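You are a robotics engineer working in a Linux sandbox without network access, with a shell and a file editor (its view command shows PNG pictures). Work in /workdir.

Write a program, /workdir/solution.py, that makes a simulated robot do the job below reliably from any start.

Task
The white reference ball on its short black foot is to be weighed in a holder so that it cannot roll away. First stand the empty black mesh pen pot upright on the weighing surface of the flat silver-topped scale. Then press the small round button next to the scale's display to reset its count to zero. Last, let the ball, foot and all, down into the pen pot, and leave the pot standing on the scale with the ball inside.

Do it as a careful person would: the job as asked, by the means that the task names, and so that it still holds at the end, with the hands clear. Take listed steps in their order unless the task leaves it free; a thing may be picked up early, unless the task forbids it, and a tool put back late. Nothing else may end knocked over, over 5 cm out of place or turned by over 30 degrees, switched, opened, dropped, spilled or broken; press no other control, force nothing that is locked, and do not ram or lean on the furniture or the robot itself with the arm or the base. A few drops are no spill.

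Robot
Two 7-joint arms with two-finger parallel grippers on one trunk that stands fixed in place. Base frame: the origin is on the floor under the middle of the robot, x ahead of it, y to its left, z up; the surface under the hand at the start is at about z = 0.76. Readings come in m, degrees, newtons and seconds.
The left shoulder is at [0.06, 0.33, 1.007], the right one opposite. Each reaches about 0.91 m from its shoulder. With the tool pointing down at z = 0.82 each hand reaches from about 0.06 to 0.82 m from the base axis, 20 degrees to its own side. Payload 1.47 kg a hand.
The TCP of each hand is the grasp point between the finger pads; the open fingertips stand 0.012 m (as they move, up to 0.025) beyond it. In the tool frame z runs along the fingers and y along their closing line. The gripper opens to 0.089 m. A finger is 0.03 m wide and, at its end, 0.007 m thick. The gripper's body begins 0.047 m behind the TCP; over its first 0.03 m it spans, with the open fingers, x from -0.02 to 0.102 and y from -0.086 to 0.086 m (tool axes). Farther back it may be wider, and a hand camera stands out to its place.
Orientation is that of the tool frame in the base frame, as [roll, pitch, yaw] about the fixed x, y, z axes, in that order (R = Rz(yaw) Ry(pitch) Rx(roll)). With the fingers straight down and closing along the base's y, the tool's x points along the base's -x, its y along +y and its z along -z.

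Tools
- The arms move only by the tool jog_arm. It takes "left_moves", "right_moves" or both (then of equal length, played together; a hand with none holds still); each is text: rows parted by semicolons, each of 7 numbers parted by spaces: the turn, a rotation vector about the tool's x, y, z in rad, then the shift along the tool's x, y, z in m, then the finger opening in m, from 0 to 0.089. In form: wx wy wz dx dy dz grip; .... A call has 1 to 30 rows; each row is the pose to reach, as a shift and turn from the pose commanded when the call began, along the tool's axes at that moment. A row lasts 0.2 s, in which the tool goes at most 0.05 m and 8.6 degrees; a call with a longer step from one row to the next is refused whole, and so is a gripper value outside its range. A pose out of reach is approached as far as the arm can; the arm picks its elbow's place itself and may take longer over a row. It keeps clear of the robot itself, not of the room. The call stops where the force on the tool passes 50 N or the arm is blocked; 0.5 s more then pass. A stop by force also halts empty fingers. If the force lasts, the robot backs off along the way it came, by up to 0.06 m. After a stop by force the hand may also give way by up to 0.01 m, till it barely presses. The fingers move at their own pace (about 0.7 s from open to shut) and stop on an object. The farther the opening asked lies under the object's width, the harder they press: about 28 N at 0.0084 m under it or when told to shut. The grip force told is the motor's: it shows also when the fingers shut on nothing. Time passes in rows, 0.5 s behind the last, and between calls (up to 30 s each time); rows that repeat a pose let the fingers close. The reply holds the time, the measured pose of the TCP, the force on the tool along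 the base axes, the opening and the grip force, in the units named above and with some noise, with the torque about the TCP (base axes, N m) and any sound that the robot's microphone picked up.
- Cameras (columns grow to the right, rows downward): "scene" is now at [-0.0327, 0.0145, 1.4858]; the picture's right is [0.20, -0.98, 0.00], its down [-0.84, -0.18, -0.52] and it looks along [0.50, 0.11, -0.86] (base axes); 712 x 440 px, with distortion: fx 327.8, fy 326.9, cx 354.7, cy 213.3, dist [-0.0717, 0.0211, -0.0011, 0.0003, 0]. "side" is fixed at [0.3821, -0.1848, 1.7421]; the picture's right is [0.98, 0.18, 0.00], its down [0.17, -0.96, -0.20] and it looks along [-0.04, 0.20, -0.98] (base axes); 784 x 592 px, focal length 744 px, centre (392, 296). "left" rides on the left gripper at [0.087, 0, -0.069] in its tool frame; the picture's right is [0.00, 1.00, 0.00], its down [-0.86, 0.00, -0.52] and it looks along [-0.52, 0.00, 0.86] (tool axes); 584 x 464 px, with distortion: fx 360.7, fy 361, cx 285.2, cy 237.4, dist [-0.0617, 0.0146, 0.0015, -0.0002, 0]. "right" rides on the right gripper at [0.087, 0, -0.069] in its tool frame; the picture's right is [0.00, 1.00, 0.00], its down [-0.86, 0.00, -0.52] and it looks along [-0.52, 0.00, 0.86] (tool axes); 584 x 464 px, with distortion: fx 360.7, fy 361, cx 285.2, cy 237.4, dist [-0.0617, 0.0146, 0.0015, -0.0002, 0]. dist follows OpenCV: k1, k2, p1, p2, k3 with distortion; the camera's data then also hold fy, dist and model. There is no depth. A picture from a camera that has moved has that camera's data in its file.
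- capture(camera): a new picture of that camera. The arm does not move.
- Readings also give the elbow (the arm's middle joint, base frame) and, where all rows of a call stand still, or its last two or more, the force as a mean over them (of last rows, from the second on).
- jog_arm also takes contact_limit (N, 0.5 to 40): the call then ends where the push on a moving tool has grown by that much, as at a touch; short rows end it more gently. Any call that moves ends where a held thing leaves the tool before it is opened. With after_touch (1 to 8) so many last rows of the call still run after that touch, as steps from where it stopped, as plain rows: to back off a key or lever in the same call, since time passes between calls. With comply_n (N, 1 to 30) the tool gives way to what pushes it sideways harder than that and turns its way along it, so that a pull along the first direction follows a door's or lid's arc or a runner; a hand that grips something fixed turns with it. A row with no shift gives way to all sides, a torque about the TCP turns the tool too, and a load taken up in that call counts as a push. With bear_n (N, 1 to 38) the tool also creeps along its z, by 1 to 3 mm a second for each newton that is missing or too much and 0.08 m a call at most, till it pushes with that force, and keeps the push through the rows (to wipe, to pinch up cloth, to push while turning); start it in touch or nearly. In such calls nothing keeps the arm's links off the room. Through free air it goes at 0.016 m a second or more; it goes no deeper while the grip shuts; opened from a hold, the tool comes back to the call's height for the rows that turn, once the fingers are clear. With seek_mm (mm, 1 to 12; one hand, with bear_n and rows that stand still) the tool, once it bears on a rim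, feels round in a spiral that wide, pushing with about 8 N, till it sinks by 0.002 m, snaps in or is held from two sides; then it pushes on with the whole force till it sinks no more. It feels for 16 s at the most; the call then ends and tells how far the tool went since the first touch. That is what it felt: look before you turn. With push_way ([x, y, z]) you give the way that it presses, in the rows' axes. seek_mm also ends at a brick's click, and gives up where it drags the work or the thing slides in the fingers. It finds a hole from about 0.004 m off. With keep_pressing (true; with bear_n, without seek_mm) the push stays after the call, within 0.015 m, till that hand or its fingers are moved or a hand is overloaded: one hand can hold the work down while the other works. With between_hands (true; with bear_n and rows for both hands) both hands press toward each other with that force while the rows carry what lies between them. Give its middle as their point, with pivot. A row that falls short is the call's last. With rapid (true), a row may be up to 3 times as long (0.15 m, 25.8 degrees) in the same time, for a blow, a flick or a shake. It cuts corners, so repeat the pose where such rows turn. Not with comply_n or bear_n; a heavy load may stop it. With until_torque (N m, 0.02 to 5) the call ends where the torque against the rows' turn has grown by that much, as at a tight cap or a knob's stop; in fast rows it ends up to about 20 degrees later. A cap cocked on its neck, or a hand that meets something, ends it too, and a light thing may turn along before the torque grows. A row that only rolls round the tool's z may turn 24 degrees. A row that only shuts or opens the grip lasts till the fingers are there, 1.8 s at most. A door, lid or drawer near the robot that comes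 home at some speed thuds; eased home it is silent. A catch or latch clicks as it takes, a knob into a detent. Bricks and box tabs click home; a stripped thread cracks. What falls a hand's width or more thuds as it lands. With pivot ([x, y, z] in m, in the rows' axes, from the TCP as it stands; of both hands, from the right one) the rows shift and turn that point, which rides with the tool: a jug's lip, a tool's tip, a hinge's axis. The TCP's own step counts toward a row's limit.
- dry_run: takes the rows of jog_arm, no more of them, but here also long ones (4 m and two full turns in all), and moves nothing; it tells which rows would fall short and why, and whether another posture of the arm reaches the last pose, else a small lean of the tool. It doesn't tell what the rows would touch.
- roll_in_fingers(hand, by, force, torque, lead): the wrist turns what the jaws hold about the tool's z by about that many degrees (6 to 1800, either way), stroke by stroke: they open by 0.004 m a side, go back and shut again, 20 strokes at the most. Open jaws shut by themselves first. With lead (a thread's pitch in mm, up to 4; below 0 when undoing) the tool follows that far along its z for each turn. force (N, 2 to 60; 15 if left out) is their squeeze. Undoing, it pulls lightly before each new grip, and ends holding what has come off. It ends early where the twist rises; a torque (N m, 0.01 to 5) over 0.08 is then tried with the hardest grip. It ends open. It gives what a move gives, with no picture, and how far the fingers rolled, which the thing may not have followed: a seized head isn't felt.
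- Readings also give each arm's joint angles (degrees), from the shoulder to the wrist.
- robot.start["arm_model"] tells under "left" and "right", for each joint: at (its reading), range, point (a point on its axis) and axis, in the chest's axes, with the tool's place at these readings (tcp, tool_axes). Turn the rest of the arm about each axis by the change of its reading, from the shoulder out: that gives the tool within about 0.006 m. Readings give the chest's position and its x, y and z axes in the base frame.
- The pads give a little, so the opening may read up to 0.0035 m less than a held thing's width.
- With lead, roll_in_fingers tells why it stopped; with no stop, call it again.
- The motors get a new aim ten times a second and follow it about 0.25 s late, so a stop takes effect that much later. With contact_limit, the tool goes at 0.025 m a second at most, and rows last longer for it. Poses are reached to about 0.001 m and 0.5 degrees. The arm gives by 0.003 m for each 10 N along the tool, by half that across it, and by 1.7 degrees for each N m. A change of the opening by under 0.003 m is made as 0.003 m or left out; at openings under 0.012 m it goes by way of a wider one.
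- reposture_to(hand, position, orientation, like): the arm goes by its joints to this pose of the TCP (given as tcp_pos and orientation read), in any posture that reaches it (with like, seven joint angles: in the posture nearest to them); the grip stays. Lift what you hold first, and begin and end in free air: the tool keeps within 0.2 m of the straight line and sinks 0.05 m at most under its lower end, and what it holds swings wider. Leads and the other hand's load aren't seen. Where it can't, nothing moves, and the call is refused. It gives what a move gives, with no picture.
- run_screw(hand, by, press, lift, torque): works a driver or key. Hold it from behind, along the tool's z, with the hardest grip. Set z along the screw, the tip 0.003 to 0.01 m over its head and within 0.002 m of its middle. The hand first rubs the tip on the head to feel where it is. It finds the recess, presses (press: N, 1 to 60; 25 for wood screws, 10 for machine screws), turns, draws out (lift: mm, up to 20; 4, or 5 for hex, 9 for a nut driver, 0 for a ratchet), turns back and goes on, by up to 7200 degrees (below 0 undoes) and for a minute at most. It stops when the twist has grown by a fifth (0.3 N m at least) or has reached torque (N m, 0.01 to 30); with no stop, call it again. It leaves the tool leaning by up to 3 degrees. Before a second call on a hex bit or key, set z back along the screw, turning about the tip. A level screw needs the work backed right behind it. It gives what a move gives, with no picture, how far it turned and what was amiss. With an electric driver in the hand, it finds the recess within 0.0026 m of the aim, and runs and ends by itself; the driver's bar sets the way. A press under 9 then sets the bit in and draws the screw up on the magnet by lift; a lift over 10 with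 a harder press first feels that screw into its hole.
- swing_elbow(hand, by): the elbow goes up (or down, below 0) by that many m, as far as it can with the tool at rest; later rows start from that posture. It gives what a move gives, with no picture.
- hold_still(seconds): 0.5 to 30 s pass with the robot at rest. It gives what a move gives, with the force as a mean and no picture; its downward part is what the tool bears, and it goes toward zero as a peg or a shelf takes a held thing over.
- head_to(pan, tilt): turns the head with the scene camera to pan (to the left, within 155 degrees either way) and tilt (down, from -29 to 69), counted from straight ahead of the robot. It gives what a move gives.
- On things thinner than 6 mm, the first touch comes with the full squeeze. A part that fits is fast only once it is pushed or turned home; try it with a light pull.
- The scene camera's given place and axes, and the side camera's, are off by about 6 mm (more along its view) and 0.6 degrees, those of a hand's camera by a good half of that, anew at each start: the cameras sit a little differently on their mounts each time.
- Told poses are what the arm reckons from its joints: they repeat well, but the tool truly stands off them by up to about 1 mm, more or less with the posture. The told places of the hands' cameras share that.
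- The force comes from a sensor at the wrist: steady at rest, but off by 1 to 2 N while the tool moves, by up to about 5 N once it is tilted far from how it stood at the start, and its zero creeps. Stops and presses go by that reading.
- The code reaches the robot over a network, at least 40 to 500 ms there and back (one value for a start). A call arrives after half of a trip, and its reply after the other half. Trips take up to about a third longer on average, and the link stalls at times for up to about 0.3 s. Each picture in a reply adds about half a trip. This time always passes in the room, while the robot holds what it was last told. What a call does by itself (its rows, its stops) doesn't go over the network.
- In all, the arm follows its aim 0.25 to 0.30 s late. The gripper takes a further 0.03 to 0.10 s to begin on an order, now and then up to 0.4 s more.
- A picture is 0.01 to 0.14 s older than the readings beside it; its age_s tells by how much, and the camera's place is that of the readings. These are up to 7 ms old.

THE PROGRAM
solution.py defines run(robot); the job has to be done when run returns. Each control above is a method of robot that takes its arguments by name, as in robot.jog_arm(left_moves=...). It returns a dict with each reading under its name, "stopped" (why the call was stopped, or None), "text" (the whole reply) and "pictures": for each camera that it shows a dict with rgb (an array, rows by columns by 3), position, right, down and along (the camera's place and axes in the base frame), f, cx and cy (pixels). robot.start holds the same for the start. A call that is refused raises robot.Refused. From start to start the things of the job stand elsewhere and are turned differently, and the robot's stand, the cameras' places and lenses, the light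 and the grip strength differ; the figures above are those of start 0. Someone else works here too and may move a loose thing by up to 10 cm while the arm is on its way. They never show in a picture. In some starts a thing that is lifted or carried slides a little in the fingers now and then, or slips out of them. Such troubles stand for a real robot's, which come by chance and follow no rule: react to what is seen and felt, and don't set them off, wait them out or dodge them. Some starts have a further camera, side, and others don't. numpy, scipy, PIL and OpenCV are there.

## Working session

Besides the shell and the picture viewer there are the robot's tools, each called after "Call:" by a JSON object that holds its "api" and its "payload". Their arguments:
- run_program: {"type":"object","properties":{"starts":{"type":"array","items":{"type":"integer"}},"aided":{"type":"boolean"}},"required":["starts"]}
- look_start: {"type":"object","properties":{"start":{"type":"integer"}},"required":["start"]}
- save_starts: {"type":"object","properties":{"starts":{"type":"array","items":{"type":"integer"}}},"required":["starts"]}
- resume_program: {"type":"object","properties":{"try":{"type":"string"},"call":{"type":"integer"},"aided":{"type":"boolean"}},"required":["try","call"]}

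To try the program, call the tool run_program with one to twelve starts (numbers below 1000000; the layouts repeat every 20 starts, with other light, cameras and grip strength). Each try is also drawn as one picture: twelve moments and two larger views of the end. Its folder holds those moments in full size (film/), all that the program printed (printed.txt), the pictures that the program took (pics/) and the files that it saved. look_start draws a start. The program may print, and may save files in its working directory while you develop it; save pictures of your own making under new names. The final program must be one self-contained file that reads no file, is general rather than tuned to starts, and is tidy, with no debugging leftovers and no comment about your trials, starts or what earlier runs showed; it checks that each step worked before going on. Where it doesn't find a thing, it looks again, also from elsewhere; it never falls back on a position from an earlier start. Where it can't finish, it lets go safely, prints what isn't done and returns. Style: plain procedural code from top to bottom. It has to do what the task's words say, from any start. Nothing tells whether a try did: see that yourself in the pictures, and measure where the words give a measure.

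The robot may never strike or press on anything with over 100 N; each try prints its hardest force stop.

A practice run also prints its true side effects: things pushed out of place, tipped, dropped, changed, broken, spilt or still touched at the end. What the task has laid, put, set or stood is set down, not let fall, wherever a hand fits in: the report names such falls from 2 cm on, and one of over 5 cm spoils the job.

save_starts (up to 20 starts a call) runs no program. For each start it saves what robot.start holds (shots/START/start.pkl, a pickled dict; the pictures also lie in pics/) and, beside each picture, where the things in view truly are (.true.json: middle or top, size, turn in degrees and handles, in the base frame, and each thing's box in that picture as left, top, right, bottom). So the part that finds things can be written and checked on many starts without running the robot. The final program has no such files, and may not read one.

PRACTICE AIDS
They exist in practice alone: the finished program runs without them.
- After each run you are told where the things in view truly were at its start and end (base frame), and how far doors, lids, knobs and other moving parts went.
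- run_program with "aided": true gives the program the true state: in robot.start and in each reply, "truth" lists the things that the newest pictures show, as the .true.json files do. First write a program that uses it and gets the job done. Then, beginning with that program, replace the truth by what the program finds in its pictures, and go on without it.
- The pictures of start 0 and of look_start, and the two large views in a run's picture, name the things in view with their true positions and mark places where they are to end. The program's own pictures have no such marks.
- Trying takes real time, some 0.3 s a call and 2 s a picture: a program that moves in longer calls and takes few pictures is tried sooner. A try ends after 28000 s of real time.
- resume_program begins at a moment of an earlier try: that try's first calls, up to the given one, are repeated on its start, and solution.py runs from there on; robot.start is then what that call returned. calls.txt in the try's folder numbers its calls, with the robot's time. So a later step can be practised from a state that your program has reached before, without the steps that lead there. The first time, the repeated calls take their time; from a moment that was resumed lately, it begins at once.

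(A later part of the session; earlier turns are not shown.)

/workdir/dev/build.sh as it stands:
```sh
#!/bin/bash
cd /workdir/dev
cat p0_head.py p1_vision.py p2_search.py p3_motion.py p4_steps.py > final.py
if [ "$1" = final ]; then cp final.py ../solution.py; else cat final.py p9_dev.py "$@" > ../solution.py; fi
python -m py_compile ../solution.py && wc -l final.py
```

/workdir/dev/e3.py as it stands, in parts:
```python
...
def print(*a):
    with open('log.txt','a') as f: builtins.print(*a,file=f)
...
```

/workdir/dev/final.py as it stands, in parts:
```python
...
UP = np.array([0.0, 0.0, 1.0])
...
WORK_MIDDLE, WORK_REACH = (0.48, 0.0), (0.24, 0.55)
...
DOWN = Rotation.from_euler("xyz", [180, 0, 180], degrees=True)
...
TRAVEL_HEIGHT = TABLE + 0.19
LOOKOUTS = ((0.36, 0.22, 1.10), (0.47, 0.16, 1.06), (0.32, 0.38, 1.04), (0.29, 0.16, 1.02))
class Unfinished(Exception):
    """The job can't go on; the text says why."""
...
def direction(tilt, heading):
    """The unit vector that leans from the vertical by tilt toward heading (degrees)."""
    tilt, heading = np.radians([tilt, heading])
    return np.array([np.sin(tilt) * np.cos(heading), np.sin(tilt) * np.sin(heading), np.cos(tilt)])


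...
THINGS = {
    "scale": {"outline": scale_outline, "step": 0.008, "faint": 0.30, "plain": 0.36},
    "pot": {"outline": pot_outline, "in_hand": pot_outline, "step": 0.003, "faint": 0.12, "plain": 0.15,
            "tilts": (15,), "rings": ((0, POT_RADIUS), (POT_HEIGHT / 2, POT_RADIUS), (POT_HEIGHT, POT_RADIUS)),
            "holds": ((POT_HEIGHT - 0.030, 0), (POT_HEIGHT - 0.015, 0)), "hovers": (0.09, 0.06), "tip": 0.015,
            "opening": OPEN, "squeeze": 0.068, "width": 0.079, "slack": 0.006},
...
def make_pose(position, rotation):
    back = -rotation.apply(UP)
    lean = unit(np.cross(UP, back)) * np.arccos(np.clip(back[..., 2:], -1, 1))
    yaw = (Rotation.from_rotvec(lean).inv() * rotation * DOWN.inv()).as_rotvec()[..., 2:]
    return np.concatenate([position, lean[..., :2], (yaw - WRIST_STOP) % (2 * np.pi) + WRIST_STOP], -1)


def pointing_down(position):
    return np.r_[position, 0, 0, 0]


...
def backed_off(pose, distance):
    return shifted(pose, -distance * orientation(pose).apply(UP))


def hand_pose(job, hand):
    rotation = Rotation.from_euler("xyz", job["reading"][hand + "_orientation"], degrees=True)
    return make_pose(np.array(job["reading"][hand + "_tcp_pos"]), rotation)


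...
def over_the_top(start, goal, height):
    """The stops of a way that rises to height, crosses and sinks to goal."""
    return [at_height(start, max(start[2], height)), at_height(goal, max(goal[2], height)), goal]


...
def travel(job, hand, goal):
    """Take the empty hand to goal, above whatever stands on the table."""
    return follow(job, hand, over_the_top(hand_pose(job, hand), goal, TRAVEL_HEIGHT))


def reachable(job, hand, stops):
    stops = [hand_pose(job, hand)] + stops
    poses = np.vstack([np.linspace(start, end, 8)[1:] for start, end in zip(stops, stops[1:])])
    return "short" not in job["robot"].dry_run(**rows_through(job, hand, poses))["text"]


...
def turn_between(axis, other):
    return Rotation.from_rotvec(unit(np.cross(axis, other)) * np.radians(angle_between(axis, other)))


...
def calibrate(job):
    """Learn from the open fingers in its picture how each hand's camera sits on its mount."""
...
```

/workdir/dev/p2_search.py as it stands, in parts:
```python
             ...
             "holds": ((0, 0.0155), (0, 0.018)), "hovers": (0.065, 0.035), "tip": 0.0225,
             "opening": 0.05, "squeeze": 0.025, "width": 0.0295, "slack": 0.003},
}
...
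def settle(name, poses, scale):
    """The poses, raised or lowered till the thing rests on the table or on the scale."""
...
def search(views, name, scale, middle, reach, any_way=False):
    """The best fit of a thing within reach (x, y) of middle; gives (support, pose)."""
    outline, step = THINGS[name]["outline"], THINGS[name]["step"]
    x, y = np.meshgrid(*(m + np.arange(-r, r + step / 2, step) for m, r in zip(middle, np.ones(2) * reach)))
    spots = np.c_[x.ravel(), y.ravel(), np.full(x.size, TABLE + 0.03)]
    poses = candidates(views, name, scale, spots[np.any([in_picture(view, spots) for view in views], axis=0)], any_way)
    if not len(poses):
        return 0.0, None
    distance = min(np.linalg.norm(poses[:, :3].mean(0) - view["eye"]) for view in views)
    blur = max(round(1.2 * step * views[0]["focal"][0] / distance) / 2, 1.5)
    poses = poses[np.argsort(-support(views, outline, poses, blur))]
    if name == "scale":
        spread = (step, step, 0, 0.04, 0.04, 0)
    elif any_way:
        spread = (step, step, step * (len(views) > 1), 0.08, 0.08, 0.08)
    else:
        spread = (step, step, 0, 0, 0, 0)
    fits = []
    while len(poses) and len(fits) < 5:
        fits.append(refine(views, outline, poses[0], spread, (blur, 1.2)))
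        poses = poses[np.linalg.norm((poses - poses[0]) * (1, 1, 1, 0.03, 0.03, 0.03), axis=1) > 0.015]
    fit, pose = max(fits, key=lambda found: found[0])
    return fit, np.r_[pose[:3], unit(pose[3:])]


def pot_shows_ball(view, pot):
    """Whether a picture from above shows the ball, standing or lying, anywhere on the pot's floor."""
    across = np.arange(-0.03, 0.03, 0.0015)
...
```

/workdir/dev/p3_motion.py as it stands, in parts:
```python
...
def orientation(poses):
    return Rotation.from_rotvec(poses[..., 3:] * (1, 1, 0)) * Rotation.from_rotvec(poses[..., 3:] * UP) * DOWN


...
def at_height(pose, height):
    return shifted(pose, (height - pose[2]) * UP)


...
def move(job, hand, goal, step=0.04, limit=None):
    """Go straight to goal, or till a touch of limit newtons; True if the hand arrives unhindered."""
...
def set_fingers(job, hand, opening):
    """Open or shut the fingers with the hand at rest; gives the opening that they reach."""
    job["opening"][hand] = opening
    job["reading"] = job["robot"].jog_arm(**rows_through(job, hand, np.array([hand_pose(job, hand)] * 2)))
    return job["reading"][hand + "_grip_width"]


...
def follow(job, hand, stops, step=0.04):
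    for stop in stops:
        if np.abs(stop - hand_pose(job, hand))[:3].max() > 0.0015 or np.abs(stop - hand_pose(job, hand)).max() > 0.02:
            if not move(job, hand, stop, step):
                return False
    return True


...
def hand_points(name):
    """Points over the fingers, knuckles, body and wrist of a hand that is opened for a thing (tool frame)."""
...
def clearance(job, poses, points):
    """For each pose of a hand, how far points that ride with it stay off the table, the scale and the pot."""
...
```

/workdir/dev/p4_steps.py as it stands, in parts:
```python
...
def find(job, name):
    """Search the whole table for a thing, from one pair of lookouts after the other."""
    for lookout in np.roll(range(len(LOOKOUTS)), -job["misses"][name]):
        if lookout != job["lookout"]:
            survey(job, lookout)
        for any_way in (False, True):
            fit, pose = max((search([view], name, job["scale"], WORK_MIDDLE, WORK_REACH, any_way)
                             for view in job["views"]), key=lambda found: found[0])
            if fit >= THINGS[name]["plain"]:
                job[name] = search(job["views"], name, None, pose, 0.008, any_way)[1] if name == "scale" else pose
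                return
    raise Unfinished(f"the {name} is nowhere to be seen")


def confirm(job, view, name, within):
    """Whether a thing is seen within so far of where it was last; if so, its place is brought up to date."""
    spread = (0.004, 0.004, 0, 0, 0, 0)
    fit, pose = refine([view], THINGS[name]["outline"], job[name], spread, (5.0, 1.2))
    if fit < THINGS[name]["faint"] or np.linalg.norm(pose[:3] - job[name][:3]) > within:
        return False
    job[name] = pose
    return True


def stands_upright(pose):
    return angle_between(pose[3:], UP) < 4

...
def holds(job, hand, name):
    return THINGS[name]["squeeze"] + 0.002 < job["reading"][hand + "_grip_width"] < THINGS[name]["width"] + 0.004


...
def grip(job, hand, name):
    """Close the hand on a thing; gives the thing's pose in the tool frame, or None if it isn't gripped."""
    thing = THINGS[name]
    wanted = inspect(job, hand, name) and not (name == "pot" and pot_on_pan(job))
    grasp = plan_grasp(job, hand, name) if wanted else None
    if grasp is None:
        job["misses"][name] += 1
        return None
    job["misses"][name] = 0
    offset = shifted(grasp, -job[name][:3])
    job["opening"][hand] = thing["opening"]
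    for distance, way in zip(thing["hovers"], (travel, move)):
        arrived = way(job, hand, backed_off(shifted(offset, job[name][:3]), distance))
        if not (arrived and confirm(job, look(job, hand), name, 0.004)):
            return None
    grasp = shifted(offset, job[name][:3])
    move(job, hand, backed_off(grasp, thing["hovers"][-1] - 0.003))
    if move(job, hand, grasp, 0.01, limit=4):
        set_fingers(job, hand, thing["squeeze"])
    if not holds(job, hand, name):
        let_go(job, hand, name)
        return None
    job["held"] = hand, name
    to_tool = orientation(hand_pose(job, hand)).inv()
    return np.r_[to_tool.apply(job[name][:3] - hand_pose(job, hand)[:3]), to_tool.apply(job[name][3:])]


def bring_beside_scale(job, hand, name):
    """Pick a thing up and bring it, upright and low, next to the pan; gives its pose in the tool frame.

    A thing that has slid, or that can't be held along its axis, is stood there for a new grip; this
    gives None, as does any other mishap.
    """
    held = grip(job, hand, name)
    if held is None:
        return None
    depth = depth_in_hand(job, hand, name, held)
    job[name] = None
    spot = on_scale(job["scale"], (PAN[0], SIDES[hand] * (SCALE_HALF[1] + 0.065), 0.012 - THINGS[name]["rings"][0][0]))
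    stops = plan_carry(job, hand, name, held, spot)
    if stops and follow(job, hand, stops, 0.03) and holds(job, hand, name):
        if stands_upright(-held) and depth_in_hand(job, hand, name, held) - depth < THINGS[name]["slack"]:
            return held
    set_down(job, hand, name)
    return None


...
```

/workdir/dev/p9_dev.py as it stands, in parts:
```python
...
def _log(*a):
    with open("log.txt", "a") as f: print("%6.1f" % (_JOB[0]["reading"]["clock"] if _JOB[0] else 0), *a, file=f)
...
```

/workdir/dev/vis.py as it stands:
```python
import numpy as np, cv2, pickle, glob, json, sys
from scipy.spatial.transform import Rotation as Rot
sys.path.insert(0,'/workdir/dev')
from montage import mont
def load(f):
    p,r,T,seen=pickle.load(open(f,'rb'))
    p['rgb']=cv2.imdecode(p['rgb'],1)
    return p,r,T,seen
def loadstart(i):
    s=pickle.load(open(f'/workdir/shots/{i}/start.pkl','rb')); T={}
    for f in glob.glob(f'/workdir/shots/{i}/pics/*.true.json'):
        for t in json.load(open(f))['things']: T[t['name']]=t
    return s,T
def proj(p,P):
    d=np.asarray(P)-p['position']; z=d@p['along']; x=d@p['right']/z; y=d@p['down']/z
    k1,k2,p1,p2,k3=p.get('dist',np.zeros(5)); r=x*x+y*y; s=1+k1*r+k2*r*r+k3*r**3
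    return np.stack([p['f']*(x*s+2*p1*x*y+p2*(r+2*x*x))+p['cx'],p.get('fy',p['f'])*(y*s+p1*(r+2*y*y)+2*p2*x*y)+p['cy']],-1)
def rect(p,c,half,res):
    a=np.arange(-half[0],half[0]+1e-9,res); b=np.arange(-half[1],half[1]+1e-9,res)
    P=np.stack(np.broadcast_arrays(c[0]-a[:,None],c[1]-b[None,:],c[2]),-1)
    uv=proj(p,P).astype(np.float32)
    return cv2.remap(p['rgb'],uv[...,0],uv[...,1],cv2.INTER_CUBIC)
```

View /workdir/runs/010_start27/film.png

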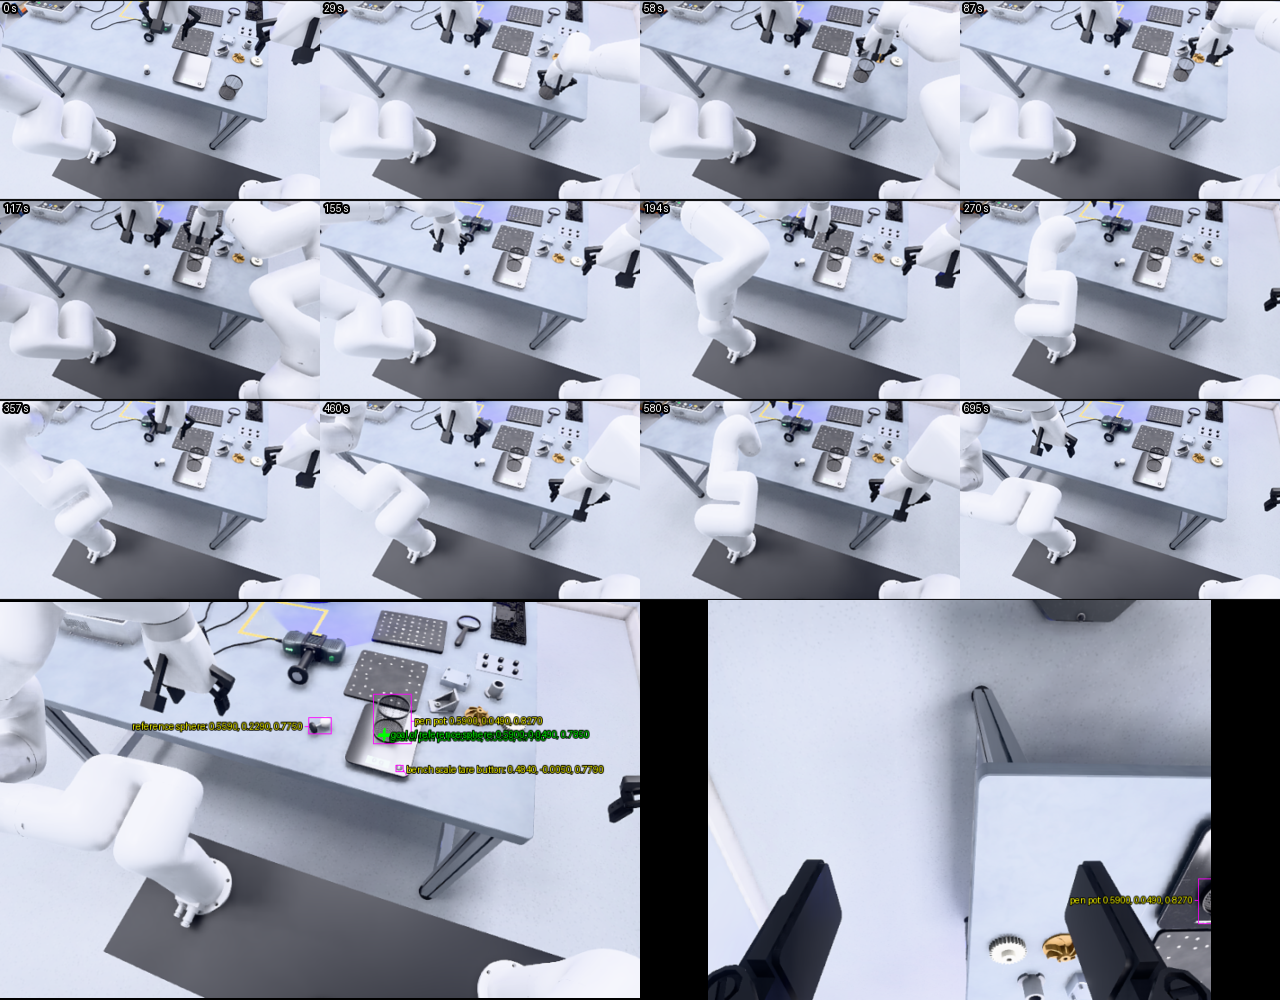

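```bash
cd /workdir/runs && sed -n 62,80p 010_start25/calls.txt | cut -c1-220; ls 010_start25/film; ls 010_start25 | grep -v pk$
```

```text
62 108.2 s capture
63 109.3 s jog_arm
64 111.0 s jog_arm
65 112.5 s jog_arm
66 113.7 s jog_arm
67 115.2 s jog_arm
68 116.6 s jog_arm
69 118.1 s jog_arm
70 119.8 s jog_arm
71 120.0 s capture
72 120.4 s capture
73 139.3 s jog_arm
74 139.5 s capture
75 141.0 s jog_arm
76 141.2 s capture
77 146.4 s jog_arm
78 146.7 s capture
79 147.0 s capture
80 155.3 s jog_arm
00_0s.png
01_29s.png
02_59s.png
03_99s.png
04_139s.png
05_179s.png
06_218s.png
07_301s.png
08_381s.png
09_495s.png
10_655s.png
11_794s.png
calls.txt
film
film.png
log.txt
pics
printed.txt
solution.py
```

View /workdir/runs/010_start25/film.png

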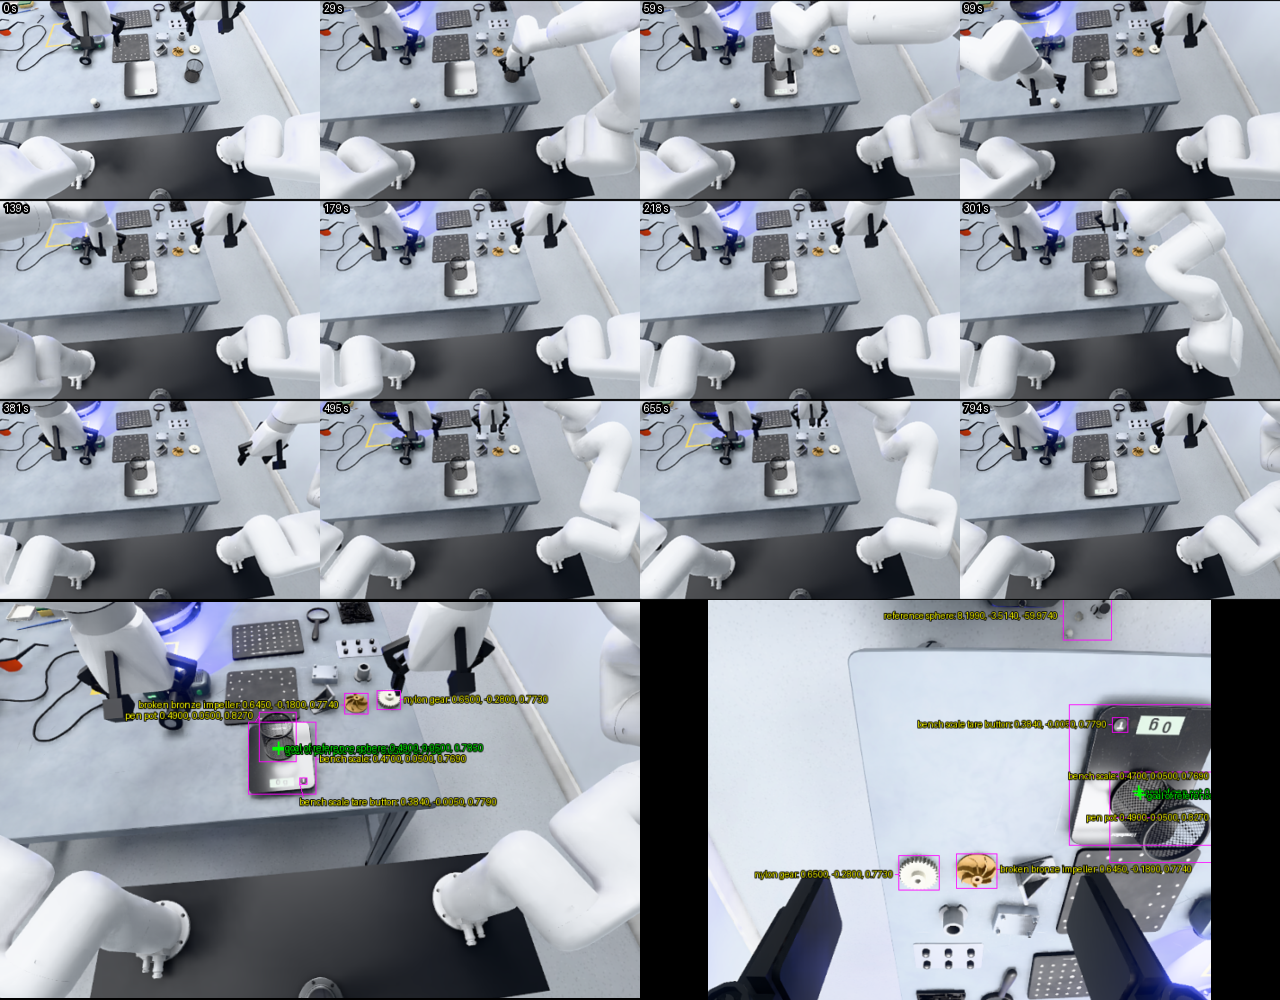

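```bash
cd /workdir/dev && cat > x_reach.py <<'E'

def do_job(job):
    calibrate(job)
    job["scale"] = np.array([0.57, 0.05, 0.778, 1, 0, 0.]); job["pot"] = np.array([0.588, 0.05, 0.778, 0, 0, 1.])
    hand = "left"
    for xy in ((0.57, 0.22), (0.62, 0.38), (0.45, 0.24), (0.35, 0.12), (0.36, 0.36)):
        travel(job, hand, pointing_down(np.r_[xy, 0.96]))
        for heading in range(0, 360, 30):
            ax = direction(92, heading); out = []
            for slant in (60, 70, 80, 90):
                rot = turn_between(UP, ax) * Rotation.from_euler("ZY", np.c_[np.arange(0, 360, 15), np.full(24, slant)], degrees=True) * DOWN
                g = make_pose(np.r_[xy, 0.775] - 0.0165 * rot.apply(UP), rot)
                g = g[np.linalg.norm(g[:, 3:5], axis=1).argmin()]
                hover = backed_off(g, 0.065)
                out.append(int(reachable(job, hand, over_the_top(hand_pose(job, hand), hover, TRAVEL_HEIGHT)[1:] + [g])))
            _log("REACH", xy, heading, "yaw", round(np.degrees(g[5])), out)
E
./build.sh x_reach.py
```

```text
827 final.py
```

Call:
{"api": "run_program", "payload": {"starts": [27], "aided": true}}

```text
start 27: the program ran to its end; ended at 75 s after 253 calls; force stops 0; side effects: none; picture: runs/011_start27/film.png
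truly, at the start (base frame, m): pen pot middle [0.488, -0.149, 0.809], turned -144.0 degrees; bench scale pan top [0.588, 0.05, 0.778], turned -90.0 degrees; bench scale tare button middle [0.484, -0.005, 0.779], slid to -0.0 (shut 0.0, open 0.002); reference sphere middle [0.477, 0.276, 0.789], turned -114.0 degrees; bench scale middle [0.57, 0.05, 0.769], turned -90.0 degrees
truly, at the end (base frame, m): pen pot middle [0.488, -0.149, 0.809], turned -144.0 degrees; bench scale pan top [0.588, 0.05, 0.778], turned -90.0 degrees; bench scale tare button middle [0.484, -0.005, 0.779], slid to -0.0 (shut 0.0, open 0.002); reference sphere middle [0.477, 0.276, 0.789], turned -114.0 degrees; bench scale middle [0.57, 0.05, 0.769], turned -90.0 degrees
truly, parts that move: bench scale tare button slides from 0 (shut) to 2 (open) mm: -0 at the start, -0 to -0 on the way, -0 at the end; scan button slides from 0 (shut) to 3 (open) mm: -0 at the start, -0 to -0 on the way, -0 at the end
Done: the pot stands on the zeroed scale with the ball inside.
```

```bash
cd /workdir/runs && grep REACH 011_start27/log.txt | cut -c14- | paste - - - 
```

```text
(0.57, 0.22) 0 yaw 180 [0, 1, 1, 1]	(0.57, 0.22) 30 yaw 210 [1, 1, 1, 1]	(0.57, 0.22) 60 yaw 240 [1, 1, 1, 1]
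(0.57, 0.22) 90 yaw 270 [1, 1, 1, 1]	(0.57, 0.22) 120 yaw 300 [1, 1, 1, 1]	(0.57, 0.22) 150 yaw -30 [1, 1, 1, 1]
(0.57, 0.22) 180 yaw 0 [1, 1, 1, 1]	(0.57, 0.22) 210 yaw 30 [1, 1, 1, 1]	(0.57, 0.22) 240 yaw 60 [1, 1, 1, 1]
(0.57, 0.22) 270 yaw 90 [1, 1, 1, 1]	(0.57, 0.22) 300 yaw 120 [1, 1, 1, 1]	(0.57, 0.22) 330 yaw 150 [1, 1, 1, 1]
(0.62, 0.38) 0 yaw 180 [0, 1, 1, 1]	(0.62, 0.38) 30 yaw 210 [0, 1, 1, 1]	(0.62, 0.38) 60 yaw 240 [1, 1, 1, 1]
(0.62, 0.38) 90 yaw 270 [1, 1, 1, 1]	(0.62, 0.38) 120 yaw 300 [1, 1, 1, 1]	(0.62, 0.38) 150 yaw -30 [0, 1, 1, 1]
(0.62, 0.38) 180 yaw 0 [1, 1, 1, 1]	(0.62, 0.38) 210 yaw 30 [1, 1, 1, 1]	(0.62, 0.38) 240 yaw 60 [1, 1, 1, 1]
(0.62, 0.38) 270 yaw 90 [1, 1, 1, 1]	(0.62, 0.38) 300 yaw 120 [1, 1, 1, 1]	(0.62, 0.38) 330 yaw 150 [0, 1, 1, 1]
(0.45, 0.24) 0 yaw 180 [1, 1, 1, 1]	(0.45, 0.24) 30 yaw 210 [1, 1, 1, 1]	(0.45, 0.24) 60 yaw 240 [1, 1, 1, 1]
(0.45, 0.24) 90 yaw 270 [1, 1, 1, 1]	(0.45, 0.24) 120 yaw 300 [1, 1, 1, 1]	(0.45, 0.24) 150 yaw -30 [1, 1, 1, 1]
(0.45, 0.24) 180 yaw 0 [1, 1, 1, 1]	(0.45, 0.24) 210 yaw 30 [1, 1, 1, 1]	(0.45, 0.24) 240 yaw 60 [1, 1, 1, 1]
(0.45, 0.24) 270 yaw 90 [1, 1, 1, 1]	(0.45, 0.24) 300 yaw 120 [1, 1, 1, 1]	(0.45, 0.24) 330 yaw 150 [1, 1, 1, 1]
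(0.35, 0.12) 0 yaw 180 [1, 1, 1, 1]	(0.35, 0.12) 30 yaw 210 [1, 1, 1, 1]	(0.35, 0.12) 60 yaw 240 [1, 1, 1, 1]
(0.35, 0.12) 90 yaw 270 [1, 1, 1, 1]	(0.35, 0.12) 120 yaw 300 [0, 1, 1, 1]	(0.35, 0.12) 150 yaw -30 [1, 1, 1, 1]
(0.35, 0.12) 180 yaw 0 [1, 1, 1, 1]	(0.35, 0.12) 210 yaw 30 [1, 1, 1, 1]	(0.35, 0.12) 240 yaw 60 [1, 1, 1, 1]
(0.35, 0.12) 270 yaw 90 [1, 1, 1, 1]	(0.35, 0.12) 300 yaw 120 [1, 1, 1, 1]	(0.35, 0.12) 330 yaw 150 [1, 1, 1, 1]
(0.36, 0.36) 0 yaw 180 [1, 1, 1, 1]	(0.36, 0.36) 30 yaw 210 [1, 1, 1, 1]	(0.36, 0.36) 60 yaw 240 [1, 1, 1, 1]
(0.36, 0.36) 90 yaw 270 [1, 1, 1, 1]	(0.36, 0.36) 120 yaw 300 [1, 1, 1, 1]	(0.36, 0.36) 150 yaw -30 [0, 0, 1, 1]
(0.36, 0.36) 180 yaw 0 [0, 0, 1, 1]	(0.36, 0.36) 210 yaw 30 [0, 1, 1, 1]	(0.36, 0.36) 240 yaw 60 [1, 1, 1, 1]
(0.36, 0.36) 270 yaw 90 [1, 1, 1, 1]	(0.36, 0.36) 300 yaw 120 [1, 1, 1, 1]	(0.36, 0.36) 330 yaw 150 [1, 1, 1, 1]
```

```bash
cd /workdir/dev && cat > t.py <<'E'
exec(open('h.py').read()+open('p3_motion.py').read())
job={'scale':np.array([0.57,0.05,0.778,1,0,0.]),'pot':np.array([0.59,0.049,0.778,0,0,1.]),'ball':np.array([0.5723,0.2198,0.7726,0.7996,-0.5866,-0.1284])}
name='ball'
thing, origin, axis = THINGS[name], job[name][:3], job[name][3:]
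hold, spin, slant = (part.ravel() for part in np.meshgrid(range(2), range(0, 360, 15), range(-40, 81, 5)))
along, beyond = np.array(thing["holds"])[hold].T[..., None]
rotations = turn_between(UP, axis) * Rotation.from_euler("ZY", np.c_[spin, slant], degrees=True) * DOWN
grasps = make_pose(origin + along * axis - beyond * rotations.apply(UP), rotations)
lean, yaw = np.degrees(np.linalg.norm(grasps[:, 3:5], axis=1)), np.degrees(grasps[:, 5])
c=clearance(job, grasps, hand_points(name))
for i in np.argsort(-c)[:6]: print(hold[i],spin[i],slant[i],lean[i].round(),yaw[i].round(),c[i].round(4))
E
python t.py; grep -A1 "inspect True" /workdir/runs/010_start27/log.txt | grep plan_grasp; grep "search ball 2 0.045" /workdir/runs/010_start27/log.txt | grep "fit 0.[45]"
```

```text
1 150 80 18.0 144.0 0.0003
1 150 75 23.0 144.0 -0.0008
1 135 80 19.0 144.0 -0.0011
1 150 70 28.0 144.0 -0.002
0 150 80 18.0 144.0 -0.0021
1 135 75 24.0 143.0 -0.0021
  18.5 <<< plan_grasp [ 0.4864 -0.1486  0.828   0.     -0.      0.    ]
  54.7 <<< plan_grasp [ 0.5786 -0.1022  0.828   0.     -0.      0.    ]
  88.5 <<< plan_grasp [ 0.5847 -0.101   0.828   0.     -0.      0.    ]
 156.5 <<< plan_grasp [ 0.4773  0.2752  0.82    0.     -0.      0.    ]
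 232.6 <<< plan_grasp None
 308.8 <<< plan_grasp None
 340.5 <<< plan_grasp None
 373.2 <<< plan_grasp None
 454.3 <<< plan_grasp None
 510.0 <<< plan_grasp None
 619.0 <<< plan_grasp None
 651.5 <<< plan_grasp None
 689.0 <<< plan_grasp None
 232.6   search ball 2 0.045 True fit 0.52 [ 0.5723  0.2198  0.7726  0.7996 -0.5866 -0.1284] err [ 1.3 -0.4 -0.5] tilt 97/92 3.0s
 308.8   search ball 2 0.045 True fit 0.49 [ 0.5721  0.2196  0.7719  0.8031 -0.5866 -0.1043] err [ 1.  -0.6 -1.6] tilt 96/92 2.9s
 340.5   search ball 2 0.045 True fit 0.50 [ 0.5721  0.2198  0.7725  0.8014 -0.5831 -0.1331] err [ 1.1 -0.5 -0.5] tilt 98/92 2.8s
 373.2   search ball 2 0.045 True fit 0.49 [ 0.5718  0.2201  0.7704  0.7969 -0.5645 -0.2154] err [ 0.9 -0.5 -1.4] tilt 102/92 3.1s
 454.3   search ball 2 0.045 True fit 0.51 [ 0.5725  0.2197  0.7713  0.8021 -0.5855 -0.1172] err [ 1.5 -0.5 -2. ] tilt 97/92 2.7s
 510.0   search ball 2 0.045 True fit 0.47 [ 0.573   0.2198  0.771   0.8114 -0.5753 -0.1035] err [ 1.8 -0.6 -2.4] tilt 96/92 2.9s
 619.0   search ball 2 0.045 True fit 0.48 [ 0.5724  0.2197  0.7723  0.8121 -0.5741 -0.1044] err [ 1.2 -0.7 -1.1] tilt 96/92 2.7s
 651.5   search ball 2 0.045 True fit 0.50 [ 0.5725  0.22    0.7706  0.8055 -0.5808 -0.1175] err [ 1.4 -0.3 -2.6] tilt 97/92 2.9s
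 689.0   search ball 2 0.045 True fit 0.50 [ 0.5719  0.2198  0.7724  0.7989 -0.6015 -0.005 ] err [ 1.  -0.2 -2.5] tilt 90/92 1.9s
```

```bash
cd /workdir/dev && python - <<'E'
s=open('p3_motion.py').read()
s=s.replace('''np.meshgrid(range(2), range(0, 360, 15), range(-40, 81, 5)))
''','''np.meshgrid(range(2), range(0, 360, 15), range(-40, 86, 5)))
    spin = spin + np.degrees(np.arctan2(axis[1], axis[0]))
''')
open('p3_motion.py','w').write(s)
s=open('p2_search.py').read()
s=s.replace('"squeeze": 0.025','"squeeze": 0.027')
open('p2_search.py','w').write(s)
s=open('p4_steps.py').read()
s=s.replace('''        for any_way in (False, True):
            fit, pose = max((search([view], name, job["scale"], WORK_MIDDLE, WORK_REACH, any_way)
                             for view in job["views"]), key=lambda found: found[0])
            if fit >= THINGS[name]["plain"]:
                job[name] = search(job["views"], name, None, pose, 0.008, any_way)[1] if name == "scale" else pose
                return
''','''        fits = []
        for any_way in (False, True):
            fits += [search([view], name, job["scale"], WORK_MIDDLE, WORK_REACH, any_way) for view in job["views"]]
            fit, pose = max(fits, key=lambda found: found[0])
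            if fit >= 1.25 * THINGS[name]["plain"]:
                break
        if fit >= THINGS[name]["plain"]:
            job[name] = search(job["views"], name, None, pose, 0.008, any_way)[1] if name == "scale" else pose
            return
''')
s=s.replace('''        return False
    job[name] = pose
    return True


def depth_in_hand''','''        return False
    rested = settle(name, pose[None], job["scale"])[0]
    job[name] = rested if abs(rested[2] - pose[2]) < 0.006 else pose
    return True


def depth_in_hand''')
s=s.replace('''    return THINGS[name]["squeeze"] + 0.002 < job["reading"][hand + "_grip_width"] < THINGS[name]["width"] + 0.004''','''    width, force = job["reading"][hand + "_grip_width"], job["reading"][hand + "_gripper_force"]
    return force > 5 and abs(width - THINGS[name]["width"]) < 0.004''')
s=s.replace('''        job["misses"][name] += 1
        return None
''','''        job["misses"][name] += 1
        if job["misses"][name] == 2 * len(LOOKOUTS):
            raise Unfinished(f"the {name} is nowhere that a hand can take it")
        return None
''')
s=s.replace('follow(job, hand, stops, 0.03) and holds','follow(job, hand, stops, 0.02) and holds')
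open('p4_steps.py','w').write(s)
E
cat > x_drop.py <<'E'

_pc = plan_carry; _D = [0]
def plan_carry(job, hand, name, held, spot):
    if name == "ball" and _D[0] == 0:
        _D[0] = 1
        g = np.random.default_rng(int(abs(job["robot"].start["right_tcp_pos"][0] * 1e4 + job["robot"].start["left_tcp_pos"][1] * 1e4)))
        p = hand_pose(job, hand); f = g.uniform(0.5, 1.15)
        p = at_height(p, 0.85); move(job, hand, p)
        p[:2] = p[:2] * (1 - f) + f * spot[:2]
        a = g.uniform(-0.5, np.pi + 0.5); p[3:] = 0, 0, a + np.pi / 2 - 0.5
        move(job, hand, p)
        R = orientation(p) * Rotation.from_euler("y", 62, degrees=True)
        q = make_pose(np.r_[p[:2], 0.83], R); move(job, hand, q)
        move(job, hand, at_height(q, 0.79), 0.003, limit=2)
        set_fingers(job, hand, 0.05); move(job, hand, at_height(hand_pose(job, hand), 0.9)); set_fingers(job, hand, 0.025)
        _log("DROPPED")
        return None
    r = _pc(job, hand, name, held, spot); _log("plan_carry", r and [np.r_[x[:3], np.degrees(x[3:])].round(3) for x in r]); return r
E
./build.sh x_drop.py
```

```text
835 final.py
```

Call:
{"api": "run_program", "payload": {"starts": [27,29,30,31], "aided": true}}

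```text
start 27: the program ran to its end; ended at 724 s after 311 calls; force stops 0; side effects: none; picture: runs/012_start27/film.png
truly, at the start (base frame, m): pen pot middle [0.488, -0.149, 0.809], turned -144.0 degrees; bench scale pan top [0.588, 0.05, 0.778], turned -90.0 degrees; bench scale tare button middle [0.484, -0.005, 0.779], slid to -0.0 (shut 0.0, open 0.002); reference sphere middle [0.477, 0.276, 0.789], turned -114.0 degrees; bench scale middle [0.57, 0.05, 0.769], turned -90.0 degrees
truly, at the end (base frame, m): pen pot middle [0.59, 0.048, 0.827], turned -135.0 degrees; bench scale pan top [0.588, 0.05, 0.778], turned -90.0 degrees; bench scale tare button middle [0.484, -0.005, 0.779], slid to -0.0 (shut 0.0, open 0.002); reference sphere middle [0.577, 0.21, 0.775], turned 80.0 degrees; bench scale middle [0.57, 0.05, 0.769], turned -90.0 degrees
truly, parts that move: bench scale tare button slides from 0 (shut) to 2 (open) mm: -0 at the start, -0 to 1.5 on the way, -0 at the end; scan button slides from 0 (shut) to 3 (open) mm: -0 at the start, -0 to -0 on the way, -0 at the end
Not done: letting the ball into the pot (a step keeps failing).

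start 29: the program ran to its end; ended at 460 s after 207 calls; force stops 0; side effects: none; picture: runs/012_start29/film.png
truly, at the start (base frame, m): pen pot middle [0.463, -0.272, 0.809], turned -91.0 degrees; bench scale pan top [0.488, 0.0, 0.778], turned -90.0 degrees; bench scale tare button middle [0.384, -0.055, 0.779], slid to -0.0 (shut 0.0, open 0.002); reference sphere middle [0.322, 0.168, 0.789], turned -100.0 degrees; bench scale middle [0.47, 0.0, 0.769], turned -90.0 degrees; broken bronze impeller middle [0.645, -0.23, 0.774], turned -90.0 degrees
truly, at the end (base frame, m): pen pot middle [0.488, -0.002, 0.827], turned -91.0 degrees; bench scale pan top [0.488, 0.0, 0.778], turned -90.0 degrees; bench scale tare button middle [0.384, -0.055, 0.779], slid to -0.0 (shut 0.0, open 0.002); reference sphere middle [0.489, -0.004, 0.811], turned 176.0 degrees; bench scale middle [0.47, 0.0, 0.769], turned -90.0 degrees; broken bronze impeller middle [0.645, -0.23, 0.774], turned -90.0 degrees; cast bracket middle [0.65, -0.125, 0.785], turned -70.0 degrees
truly, parts that move: bench scale tare button slides from 0 (shut) to 2 (open) mm: -0 at the start, -0 to 1.6 on the way, -0 at the end; scan button slides from 0 (shut) to 3 (open) mm: -0 at the start, -0 to -0 on the way, -0 at the end
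Done: the pot stands on the zeroed scale with the ball inside.

start 30: the program ran to its end; ended at 296 s after 147 calls; force stops 0; side effects: none; picture: runs/012_start30/film.png
truly, at the start (base frame, m): pen pot middle [0.602, -0.247, 0.809], turned -23.0 degrees; bench scale pan top [0.588, 0.0, 0.778], turned -90.0 degrees; bench scale tare button middle [0.484, -0.055, 0.779], slid to -0.0 (shut 0.0, open 0.002); reference sphere middle [0.615, 0.245, 0.789], turned -101.0 degrees; bench scale middle [0.57, 0.0, 0.769], turned -90.0 degrees
truly, at the end (base frame, m): pen pot middle [0.586, 0.005, 0.827], turned -23.0 degrees; bench scale pan top [0.588, 0.0, 0.778], turned -90.0 degrees; bench scale tare button middle [0.484, -0.055, 0.779], slid to -0.0 (shut 0.0, open 0.002); reference sphere middle [0.584, 0.009, 0.811], turned -168.0 degrees; bench scale middle [0.57, 0.0, 0.769], turned -90.0 degrees
truly, parts that move: bench scale tare button slides from 0 (shut) to 2 (open) mm: -0 at the start, -0 to 1.5 on the way, -0 at the end; scan button slides from 0 (shut) to 3 (open) mm: -0 at the start, -0 to -0 on the way, -0 at the end
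Done: the pot stands on the zeroed scale with the ball inside.

start 31: the program ran to its end; ended at 388 s after 139 calls; force stops 0; side effects: none; picture: runs/012_start31/film.png
truly, at the start (base frame, m): pen pot middle [0.434, -0.31, 0.809], turned -71.0 degrees; bench scale pan top [0.488, 0.0, 0.778], turned -90.0 degrees; bench scale tare button middle [0.384, -0.055, 0.779], slid to -0.0 (shut 0.0, open 0.002); reference sphere middle [0.362, 0.226, 0.789], turned -72.0 degrees; bench scale middle [0.47, 0.0, 0.769], turned -90.0 degrees
truly, at the end (base frame, m): pen pot middle [0.493, 0.004, 0.827], turned -71.0 degrees; bench scale pan top [0.488, 0.0, 0.778], turned -90.0 degrees; bench scale tare button middle [0.384, -0.055, 0.779], slid to -0.0 (shut 0.0, open 0.002); reference sphere middle [0.362, 0.226, 0.789], turned -72.0 degrees; bench scale middle [0.47, 0.0, 0.769], turned -90.0 degrees; cast bracket middle [0.65, -0.125, 0.785], turned -70.0 degrees; broken bronze impeller middle [0.645, -0.23, 0.774], turned -90.0 degrees
truly, parts that move: bench scale tare button slides from 0 (shut) to 2 (open) mm: -0 at the start, -0 to 1.5 on the way, -0 at the end; scan button slides from 0 (shut) to 3 (open) mm: -0 at the start, -0 to -0 on the way, -0 at the end
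Not done: letting the ball into the pot (the ball is nowhere that a hand can take it).
```

```bash
cd /workdir/runs && echo == 31; awk '/>>> lower_ball/{f=1} f' 012_start31/log.txt | grep "search ball\|<<<\|confirm\|look.*inspect" | head -40 | cut -c1-170; grep -B8 -m1 ">>> lower_ball" 012_start31/log.txt | cut -c1-170;  echo == 27;  awk '/DROPPED/{f=1} f' 012_start27/log.txt | grep  "TRUTH\|<<<\|confirm\|plan_carry\|FALSE\|fingers\|search ball 2 0.045" | head -50 | cut -c1-230
```

```text
== 31
 102.9 look 17 inspect right
 104.7 look 18 inspect right
 104.7   search ball 2 0.05 False fit 0.11 [ 0.6833 -0.1307  0.8045  0.      0.      1.    ] err [ 321.3 -356.7    0.5] tilt 0/0 1.1s
 104.7   search ball 2 0.045 True fit 0.21 [ 0.6408 -0.1093  0.7709 -0.6575  0.7532 -0.0195] err [ 288.6 -346.6  -17.8] tilt 91/0 4.3s
 104.7 <<< inspect False
 104.7 <<< grip None
 124.9   search ball 1 (0.24, 0.55) False fit 0.14 [ 0.6779 -0.1581  0.8045  0.      0.      1.    ] err [ 315.9 -384.1    0.5] tilt 0/0 0.6s
 124.9   search ball 1 (0.24, 0.55) False fit 0.16 [0.5105 0.0637 0.8225 0.     0.     1.    ] err [ 148.5 -162.3   18.5] tilt 0/0 0.6s
 124.9   search ball 1 (0.24, 0.55) True fit 0.32 [ 0.6401 -0.1021  0.7749 -0.459   0.8454 -0.2732] err [ 285.  -340.8  -10. ] tilt 106/0 7.2s
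 124.9   search ball 1 (0.24, 0.55) True fit 0.27 [ 0.5397  0.018   0.8118  0.5345 -0.776   0.3347] err [ 169.7 -196.4   17.7] tilt 70/0 9.2s
 141.9 look 23 inspect right
 144.6 look 24 inspect right
 144.6   search ball 2 0.05 False fit 0.11 [ 0.6848 -0.1316  0.8045  0.      0.      1.    ] err [ 322.8 -357.6    0.5] tilt 0/0 0.8s
 144.6   search ball 2 0.045 True fit 0.20 [ 0.6387 -0.1113  0.7828 -0.5755  0.8174 -0.0252] err [ 285.3 -349.6   -5.9] tilt 91/0 3.0s
 144.6 <<< inspect False
 144.6 <<< grip None
 167.3   search ball 1 (0.24, 0.55) False fit 0.31 [0.3628 0.2282 0.8045 0.     0.     1.    ] err [0.8 2.2 0.5] tilt 0/0 0.6s
 167.3   search ball 1 (0.24, 0.55) False fit 0.08 [ 0.552  -0.0698  0.8225  0.      0.      1.    ] err [ 190.  -295.8   18.5] tilt 0/0 0.5s
 167.3   search ball 1 (0.24, 0.55) True fit 0.43 [ 0.6229  0.2983  0.7749 -0.7422  0.5482  0.3856] err [272.1  64.  -19.8] tilt 67/0 4.6s
 167.3   search ball 1 (0.24, 0.55) True fit 0.18 [ 0.5087 -0.5526  0.7749 -0.6891  0.7234 -0.0423] err [ 157.1 -789.5  -13.4] tilt 92/0 5.4s
 181.7 look 29 inspect left
 183.6 look 30 inspect left
 183.6   search ball 2 0.05 False fit 0.05 [0.6206 0.3311 0.8045 0.     0.     1.    ] err [258.6 105.1   0.5] tilt 0/0 0.9s
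 183.6   search ball 2 0.045 True fit 0.09 [ 0.6518  0.3398  0.7702  0.9642  0.2471 -0.0964] err [275.4 110.1 -17.3] tilt 96/0 3.1s
 183.6 <<< inspect False
 183.6 <<< grip None
 206.2   search ball 1 (0.24, 0.55) False fit 0.26 [0.3631 0.2263 0.8045 0.     0.     1.    ] err [1.1 0.3 0.5] tilt 0/0 0.9s
 206.2   search ball 1 (0.24, 0.55) False fit 0.19 [ 0.6906 -0.1281  0.8045  0.      0.      1.    ] err [ 328.6 -354.1    0.5] tilt 0/0 1.1s
 206.2   search ball 1 (0.24, 0.55) True fit 0.35 [ 0.6267  0.3129  0.7749  0.8753 -0.4273  0.2265] err [251.6  93.3 -17.5] tilt 77/0 14.8s
 206.2   search ball 1 (0.24, 0.55) True fit 0.23 [ 0.4636 -0.0032  0.7929 -0.3143 -0.9409 -0.1261] err [ 106.4 -215.1    5.8] tilt 97/0 12.0s
 226.4 look 35 inspect left
 228.2 look 36 inspect left
 228.2   search ball 2 0.05 False fit 0.04 [0.6626 0.2776 0.8045 0.     0.     1.    ] err [300.6  51.6   0.5] tilt 0/0 1.1s
 228.2   search ball 2 0.045 True fit 0.14 [ 0.6487  0.3386  0.7767  0.8686  0.4317 -0.2431] err [273.7 106.2  -8.6] tilt 104/0 2.6s
 228.2 <<< inspect False
 228.2 <<< grip None
 238.6   search ball 1 (0.24, 0.55) False fit 0.28 [0.357  0.2265 0.8045 0.     0.     1.    ] err [-5.   0.5  0.5] tilt 0/0 0.4s
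 238.6   search ball 1 (0.24, 0.55) False fit 0.20 [ 0.6828 -0.1299  0.8045  0.      0.      1.    ] err [ 320.8 -355.9    0.5] tilt 0/0 0.5s
 238.6   search ball 1 (0.24, 0.55) True fit 0.35 [ 0.6348 -0.1063  0.7749 -0.6597  0.7023 -0.2675] err [ 282.7 -342.9  -10.1] tilt 106/0 14.8s
 238.6   search ball 1 (0.24, 0.55) True fit 0.23 [ 0.3789  0.0085  0.7929  0.188  -0.9596 -0.2093] err [  14.  -203.1    7.1] tilt 102/0 18.7s
  74.4   search scale 1 (0.24, 0.55) False fit 0.63 [ 0.4697 -0.0036  0.778   1.     -0.0076  0.    ] err [-0.3 -3.6  0. ] tilt 90/0 2.2s
  74.4   search scale 2 0.008 False fit 0.52 [ 0.472  -0.0019  0.778   1.      0.001   0.    ] err [ 2.  -1.9 -0. ] tilt 90/0 0.4s
  74.4   search pot 1 (0.24, 0.55) False fit 0.23 [0.4945 0.0053 0.778  0.     0.     1.    ] err [1.5 1.3 0. ] tilt 0/0 2.5s
  74.4   search pot 1 (0.24, 0.55) False fit 0.50 [0.4905 0.0004 0.778  0.     0.     1.    ] err [-2.5 -3.6  0. ] tilt 0/0 2.2s
  74.4   search ball 1 (0.24, 0.55) False fit 0.27 [0.3571 0.2267 0.8045 0.     0.     1.    ] err [-4.9  0.7  0.5] tilt 0/0 0.6s
  74.4   search ball 1 (0.24, 0.55) False fit 0.19 [ 0.6839 -0.1305  0.8045  0.      0.      1.    ] err [ 321.9 -356.5    0.5] tilt 0/0 0.6s
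  74.4   search ball 1 (0.24, 0.55) True fit 0.32 [ 0.6371 -0.1104  0.7749 -0.682   0.6997 -0.213 ] err [ 285.3 -346.9  -10.9] tilt 102/0 12.9s
  74.4   search ball 1 (0.24, 0.55) True fit 0.23 [ 0.379   0.0086  0.7929  0.1344 -0.9587 -0.2507] err [  15.  -203.     7.7] tilt 105/0 8.3s
  74.4 >>> lower_ball
== 27
 199.6 fingers left 0.05 0.0505 0.1
 210.2    TRUTH reference sphere [0.577, 0.21, 0.775] tilt 92
 239.6   search ball 2 0.045 True fit 0.61 [ 0.5624  0.2122  0.7756 -0.975   0.2188  0.0399] err [ 0.1 -1.  -0. ] tilt 88/92 3.0s
 239.6 <<< inspect True
 239.6 <<< plan_grasp [ 0.5532  0.2143  0.7905 -0.1441 -0.6423 -0.2208]
 248.5   confirm ball fit 0.24 moved [13.  -2.5] err [13.1 -3.6  2.7] tilt 88/92
 248.5 <<< grip None
 283.7   search ball 2 0.045 True fit 0.62 [ 0.5631  0.2127  0.7744 -0.974   0.2241  0.0336] err [ 0.7 -0.6 -1.1] tilt 88/92 3.1s
 283.7 <<< inspect True
 283.7 <<< plan_grasp [ 0.5538  0.2149  0.7902 -0.149  -0.6476 -0.2262]
 292.7   confirm ball fit 0.22 moved [11.9 -2.5] err [12.6 -3.2  2.5] tilt 88/92
 292.7 <<< grip None
 325.0   search ball 2 0.045 True fit 0.61 [ 0.5614  0.2129  0.7778 -0.9743  0.22    0.0485] err [-0.9 -0.4  2.1] tilt 87/92 3.0s
 325.0 <<< inspect True
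 325.0 <<< plan_grasp [ 0.5523  0.2149  0.791  -0.1431 -0.6337 -0.222 ]
 333.6   confirm ball fit 0.21 moved [11.9 -2.1] err [11.  -2.6  2.9] tilt 87/92
 333.6 <<< grip None
 366.2   search ball 2 0.045 True fit 0.61 [ 0.5631  0.2125  0.7742 -0.9748  0.2197  0.0382] err [ 0.7 -0.8 -1.4] tilt 88/92 1.6s
 366.2 <<< inspect True
 366.2 <<< plan_grasp [ 0.5538  0.2146  0.7904 -0.1451 -0.6438 -0.2216]
 372.9   confirm ball fit 0.22 moved [10.4 -2. ] err [11.1 -2.8  2.6] tilt 88/92
 372.9 <<< grip None
 395.0   search ball 2 0.045 True fit 0.61 [ 0.5634  0.2131  0.7741 -0.9734  0.225   0.0441] err [ 1.  -0.3 -1.6] tilt 87/92 1.4s
 395.0 <<< inspect True
 395.0 <<< plan_grasp [ 0.5542  0.2152  0.7908 -0.1473 -0.6372 -0.2272]
 401.5   confirm ball fit 0.22 moved [11.3 -2.8] err [12.3 -3.1  2.8] tilt 87/92
 401.5 <<< grip None
 424.0   search ball 2 0.045 True fit 0.60 [ 0.5643  0.214   0.7728 -0.9735  0.2263  0.0327] err [ 1.9  0.6 -2.7] tilt 88/92 1.8s
 424.0 <<< inspect True
 424.0 <<< plan_grasp [ 0.555   0.2161  0.7901 -0.1506 -0.6481 -0.2284]
 430.8   confirm ball fit 0.24 moved [ 8.7 -2.9] err [10.6 -2.3  2.5] tilt 88/92
 430.8 <<< grip None
 455.9   search ball 2 0.045 True fit 0.61 [ 0.5641  0.2131  0.7733 -0.9746  0.2213  0.0333] err [ 1.7 -0.2 -2.2] tilt 88/92 1.7s
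 455.9 <<< inspect True
 455.9 <<< plan_grasp [ 0.5547  0.2153  0.7902 -0.1472 -0.6483 -0.2233]
 462.7   confirm ball fit 0.24 moved [ 9.7 -2.6] err [11.4 -2.8  2.5] tilt 88/92
 462.7 <<< grip None
 486.1   search ball 2 0.045 True fit 0.60 [ 0.5627  0.2125  0.7753 -0.9739  0.2232  0.0408] err [ 0.3 -0.8 -0.4] tilt 88/92 1.5s
 486.1 <<< inspect True
 486.1 <<< plan_grasp [ 0.5535  0.2147  0.7906 -0.1468 -0.6407 -0.2253]
 493.6   confirm ball fit 0.24 moved [12.1 -3.2] err [12.4 -4.   2.7] tilt 88/92
 493.6 <<< grip None
 516.9   search ball 2 0.045 True fit 0.61 [ 0.5639  0.2128  0.7734 -0.9744  0.2214  0.0378] err [ 1.5 -0.5 -2.1] tilt 88/92 2.4s
 516.9 <<< inspect True
 516.9 <<< plan_grasp [ 0.5546  0.2149  0.7904 -0.1463 -0.6439 -0.2234]
 524.7   confirm ball fit 0.23 moved [10.6 -2.6] err [12.1 -3.1  2.6] tilt 88/92
 524.7 <<< grip None
 551.2   search ball 2 0.045 True fit 0.61 [ 0.5637  0.213   0.7733 -0.9738  0.225   0.0341] err [ 1.3 -0.4 -2.2] tilt 88/92 1.8s
 551.2 <<< inspect True
 551.2 <<< plan_grasp [ 0.5544  0.2152  0.7902 -0.1495 -0.647  -0.2271]
```

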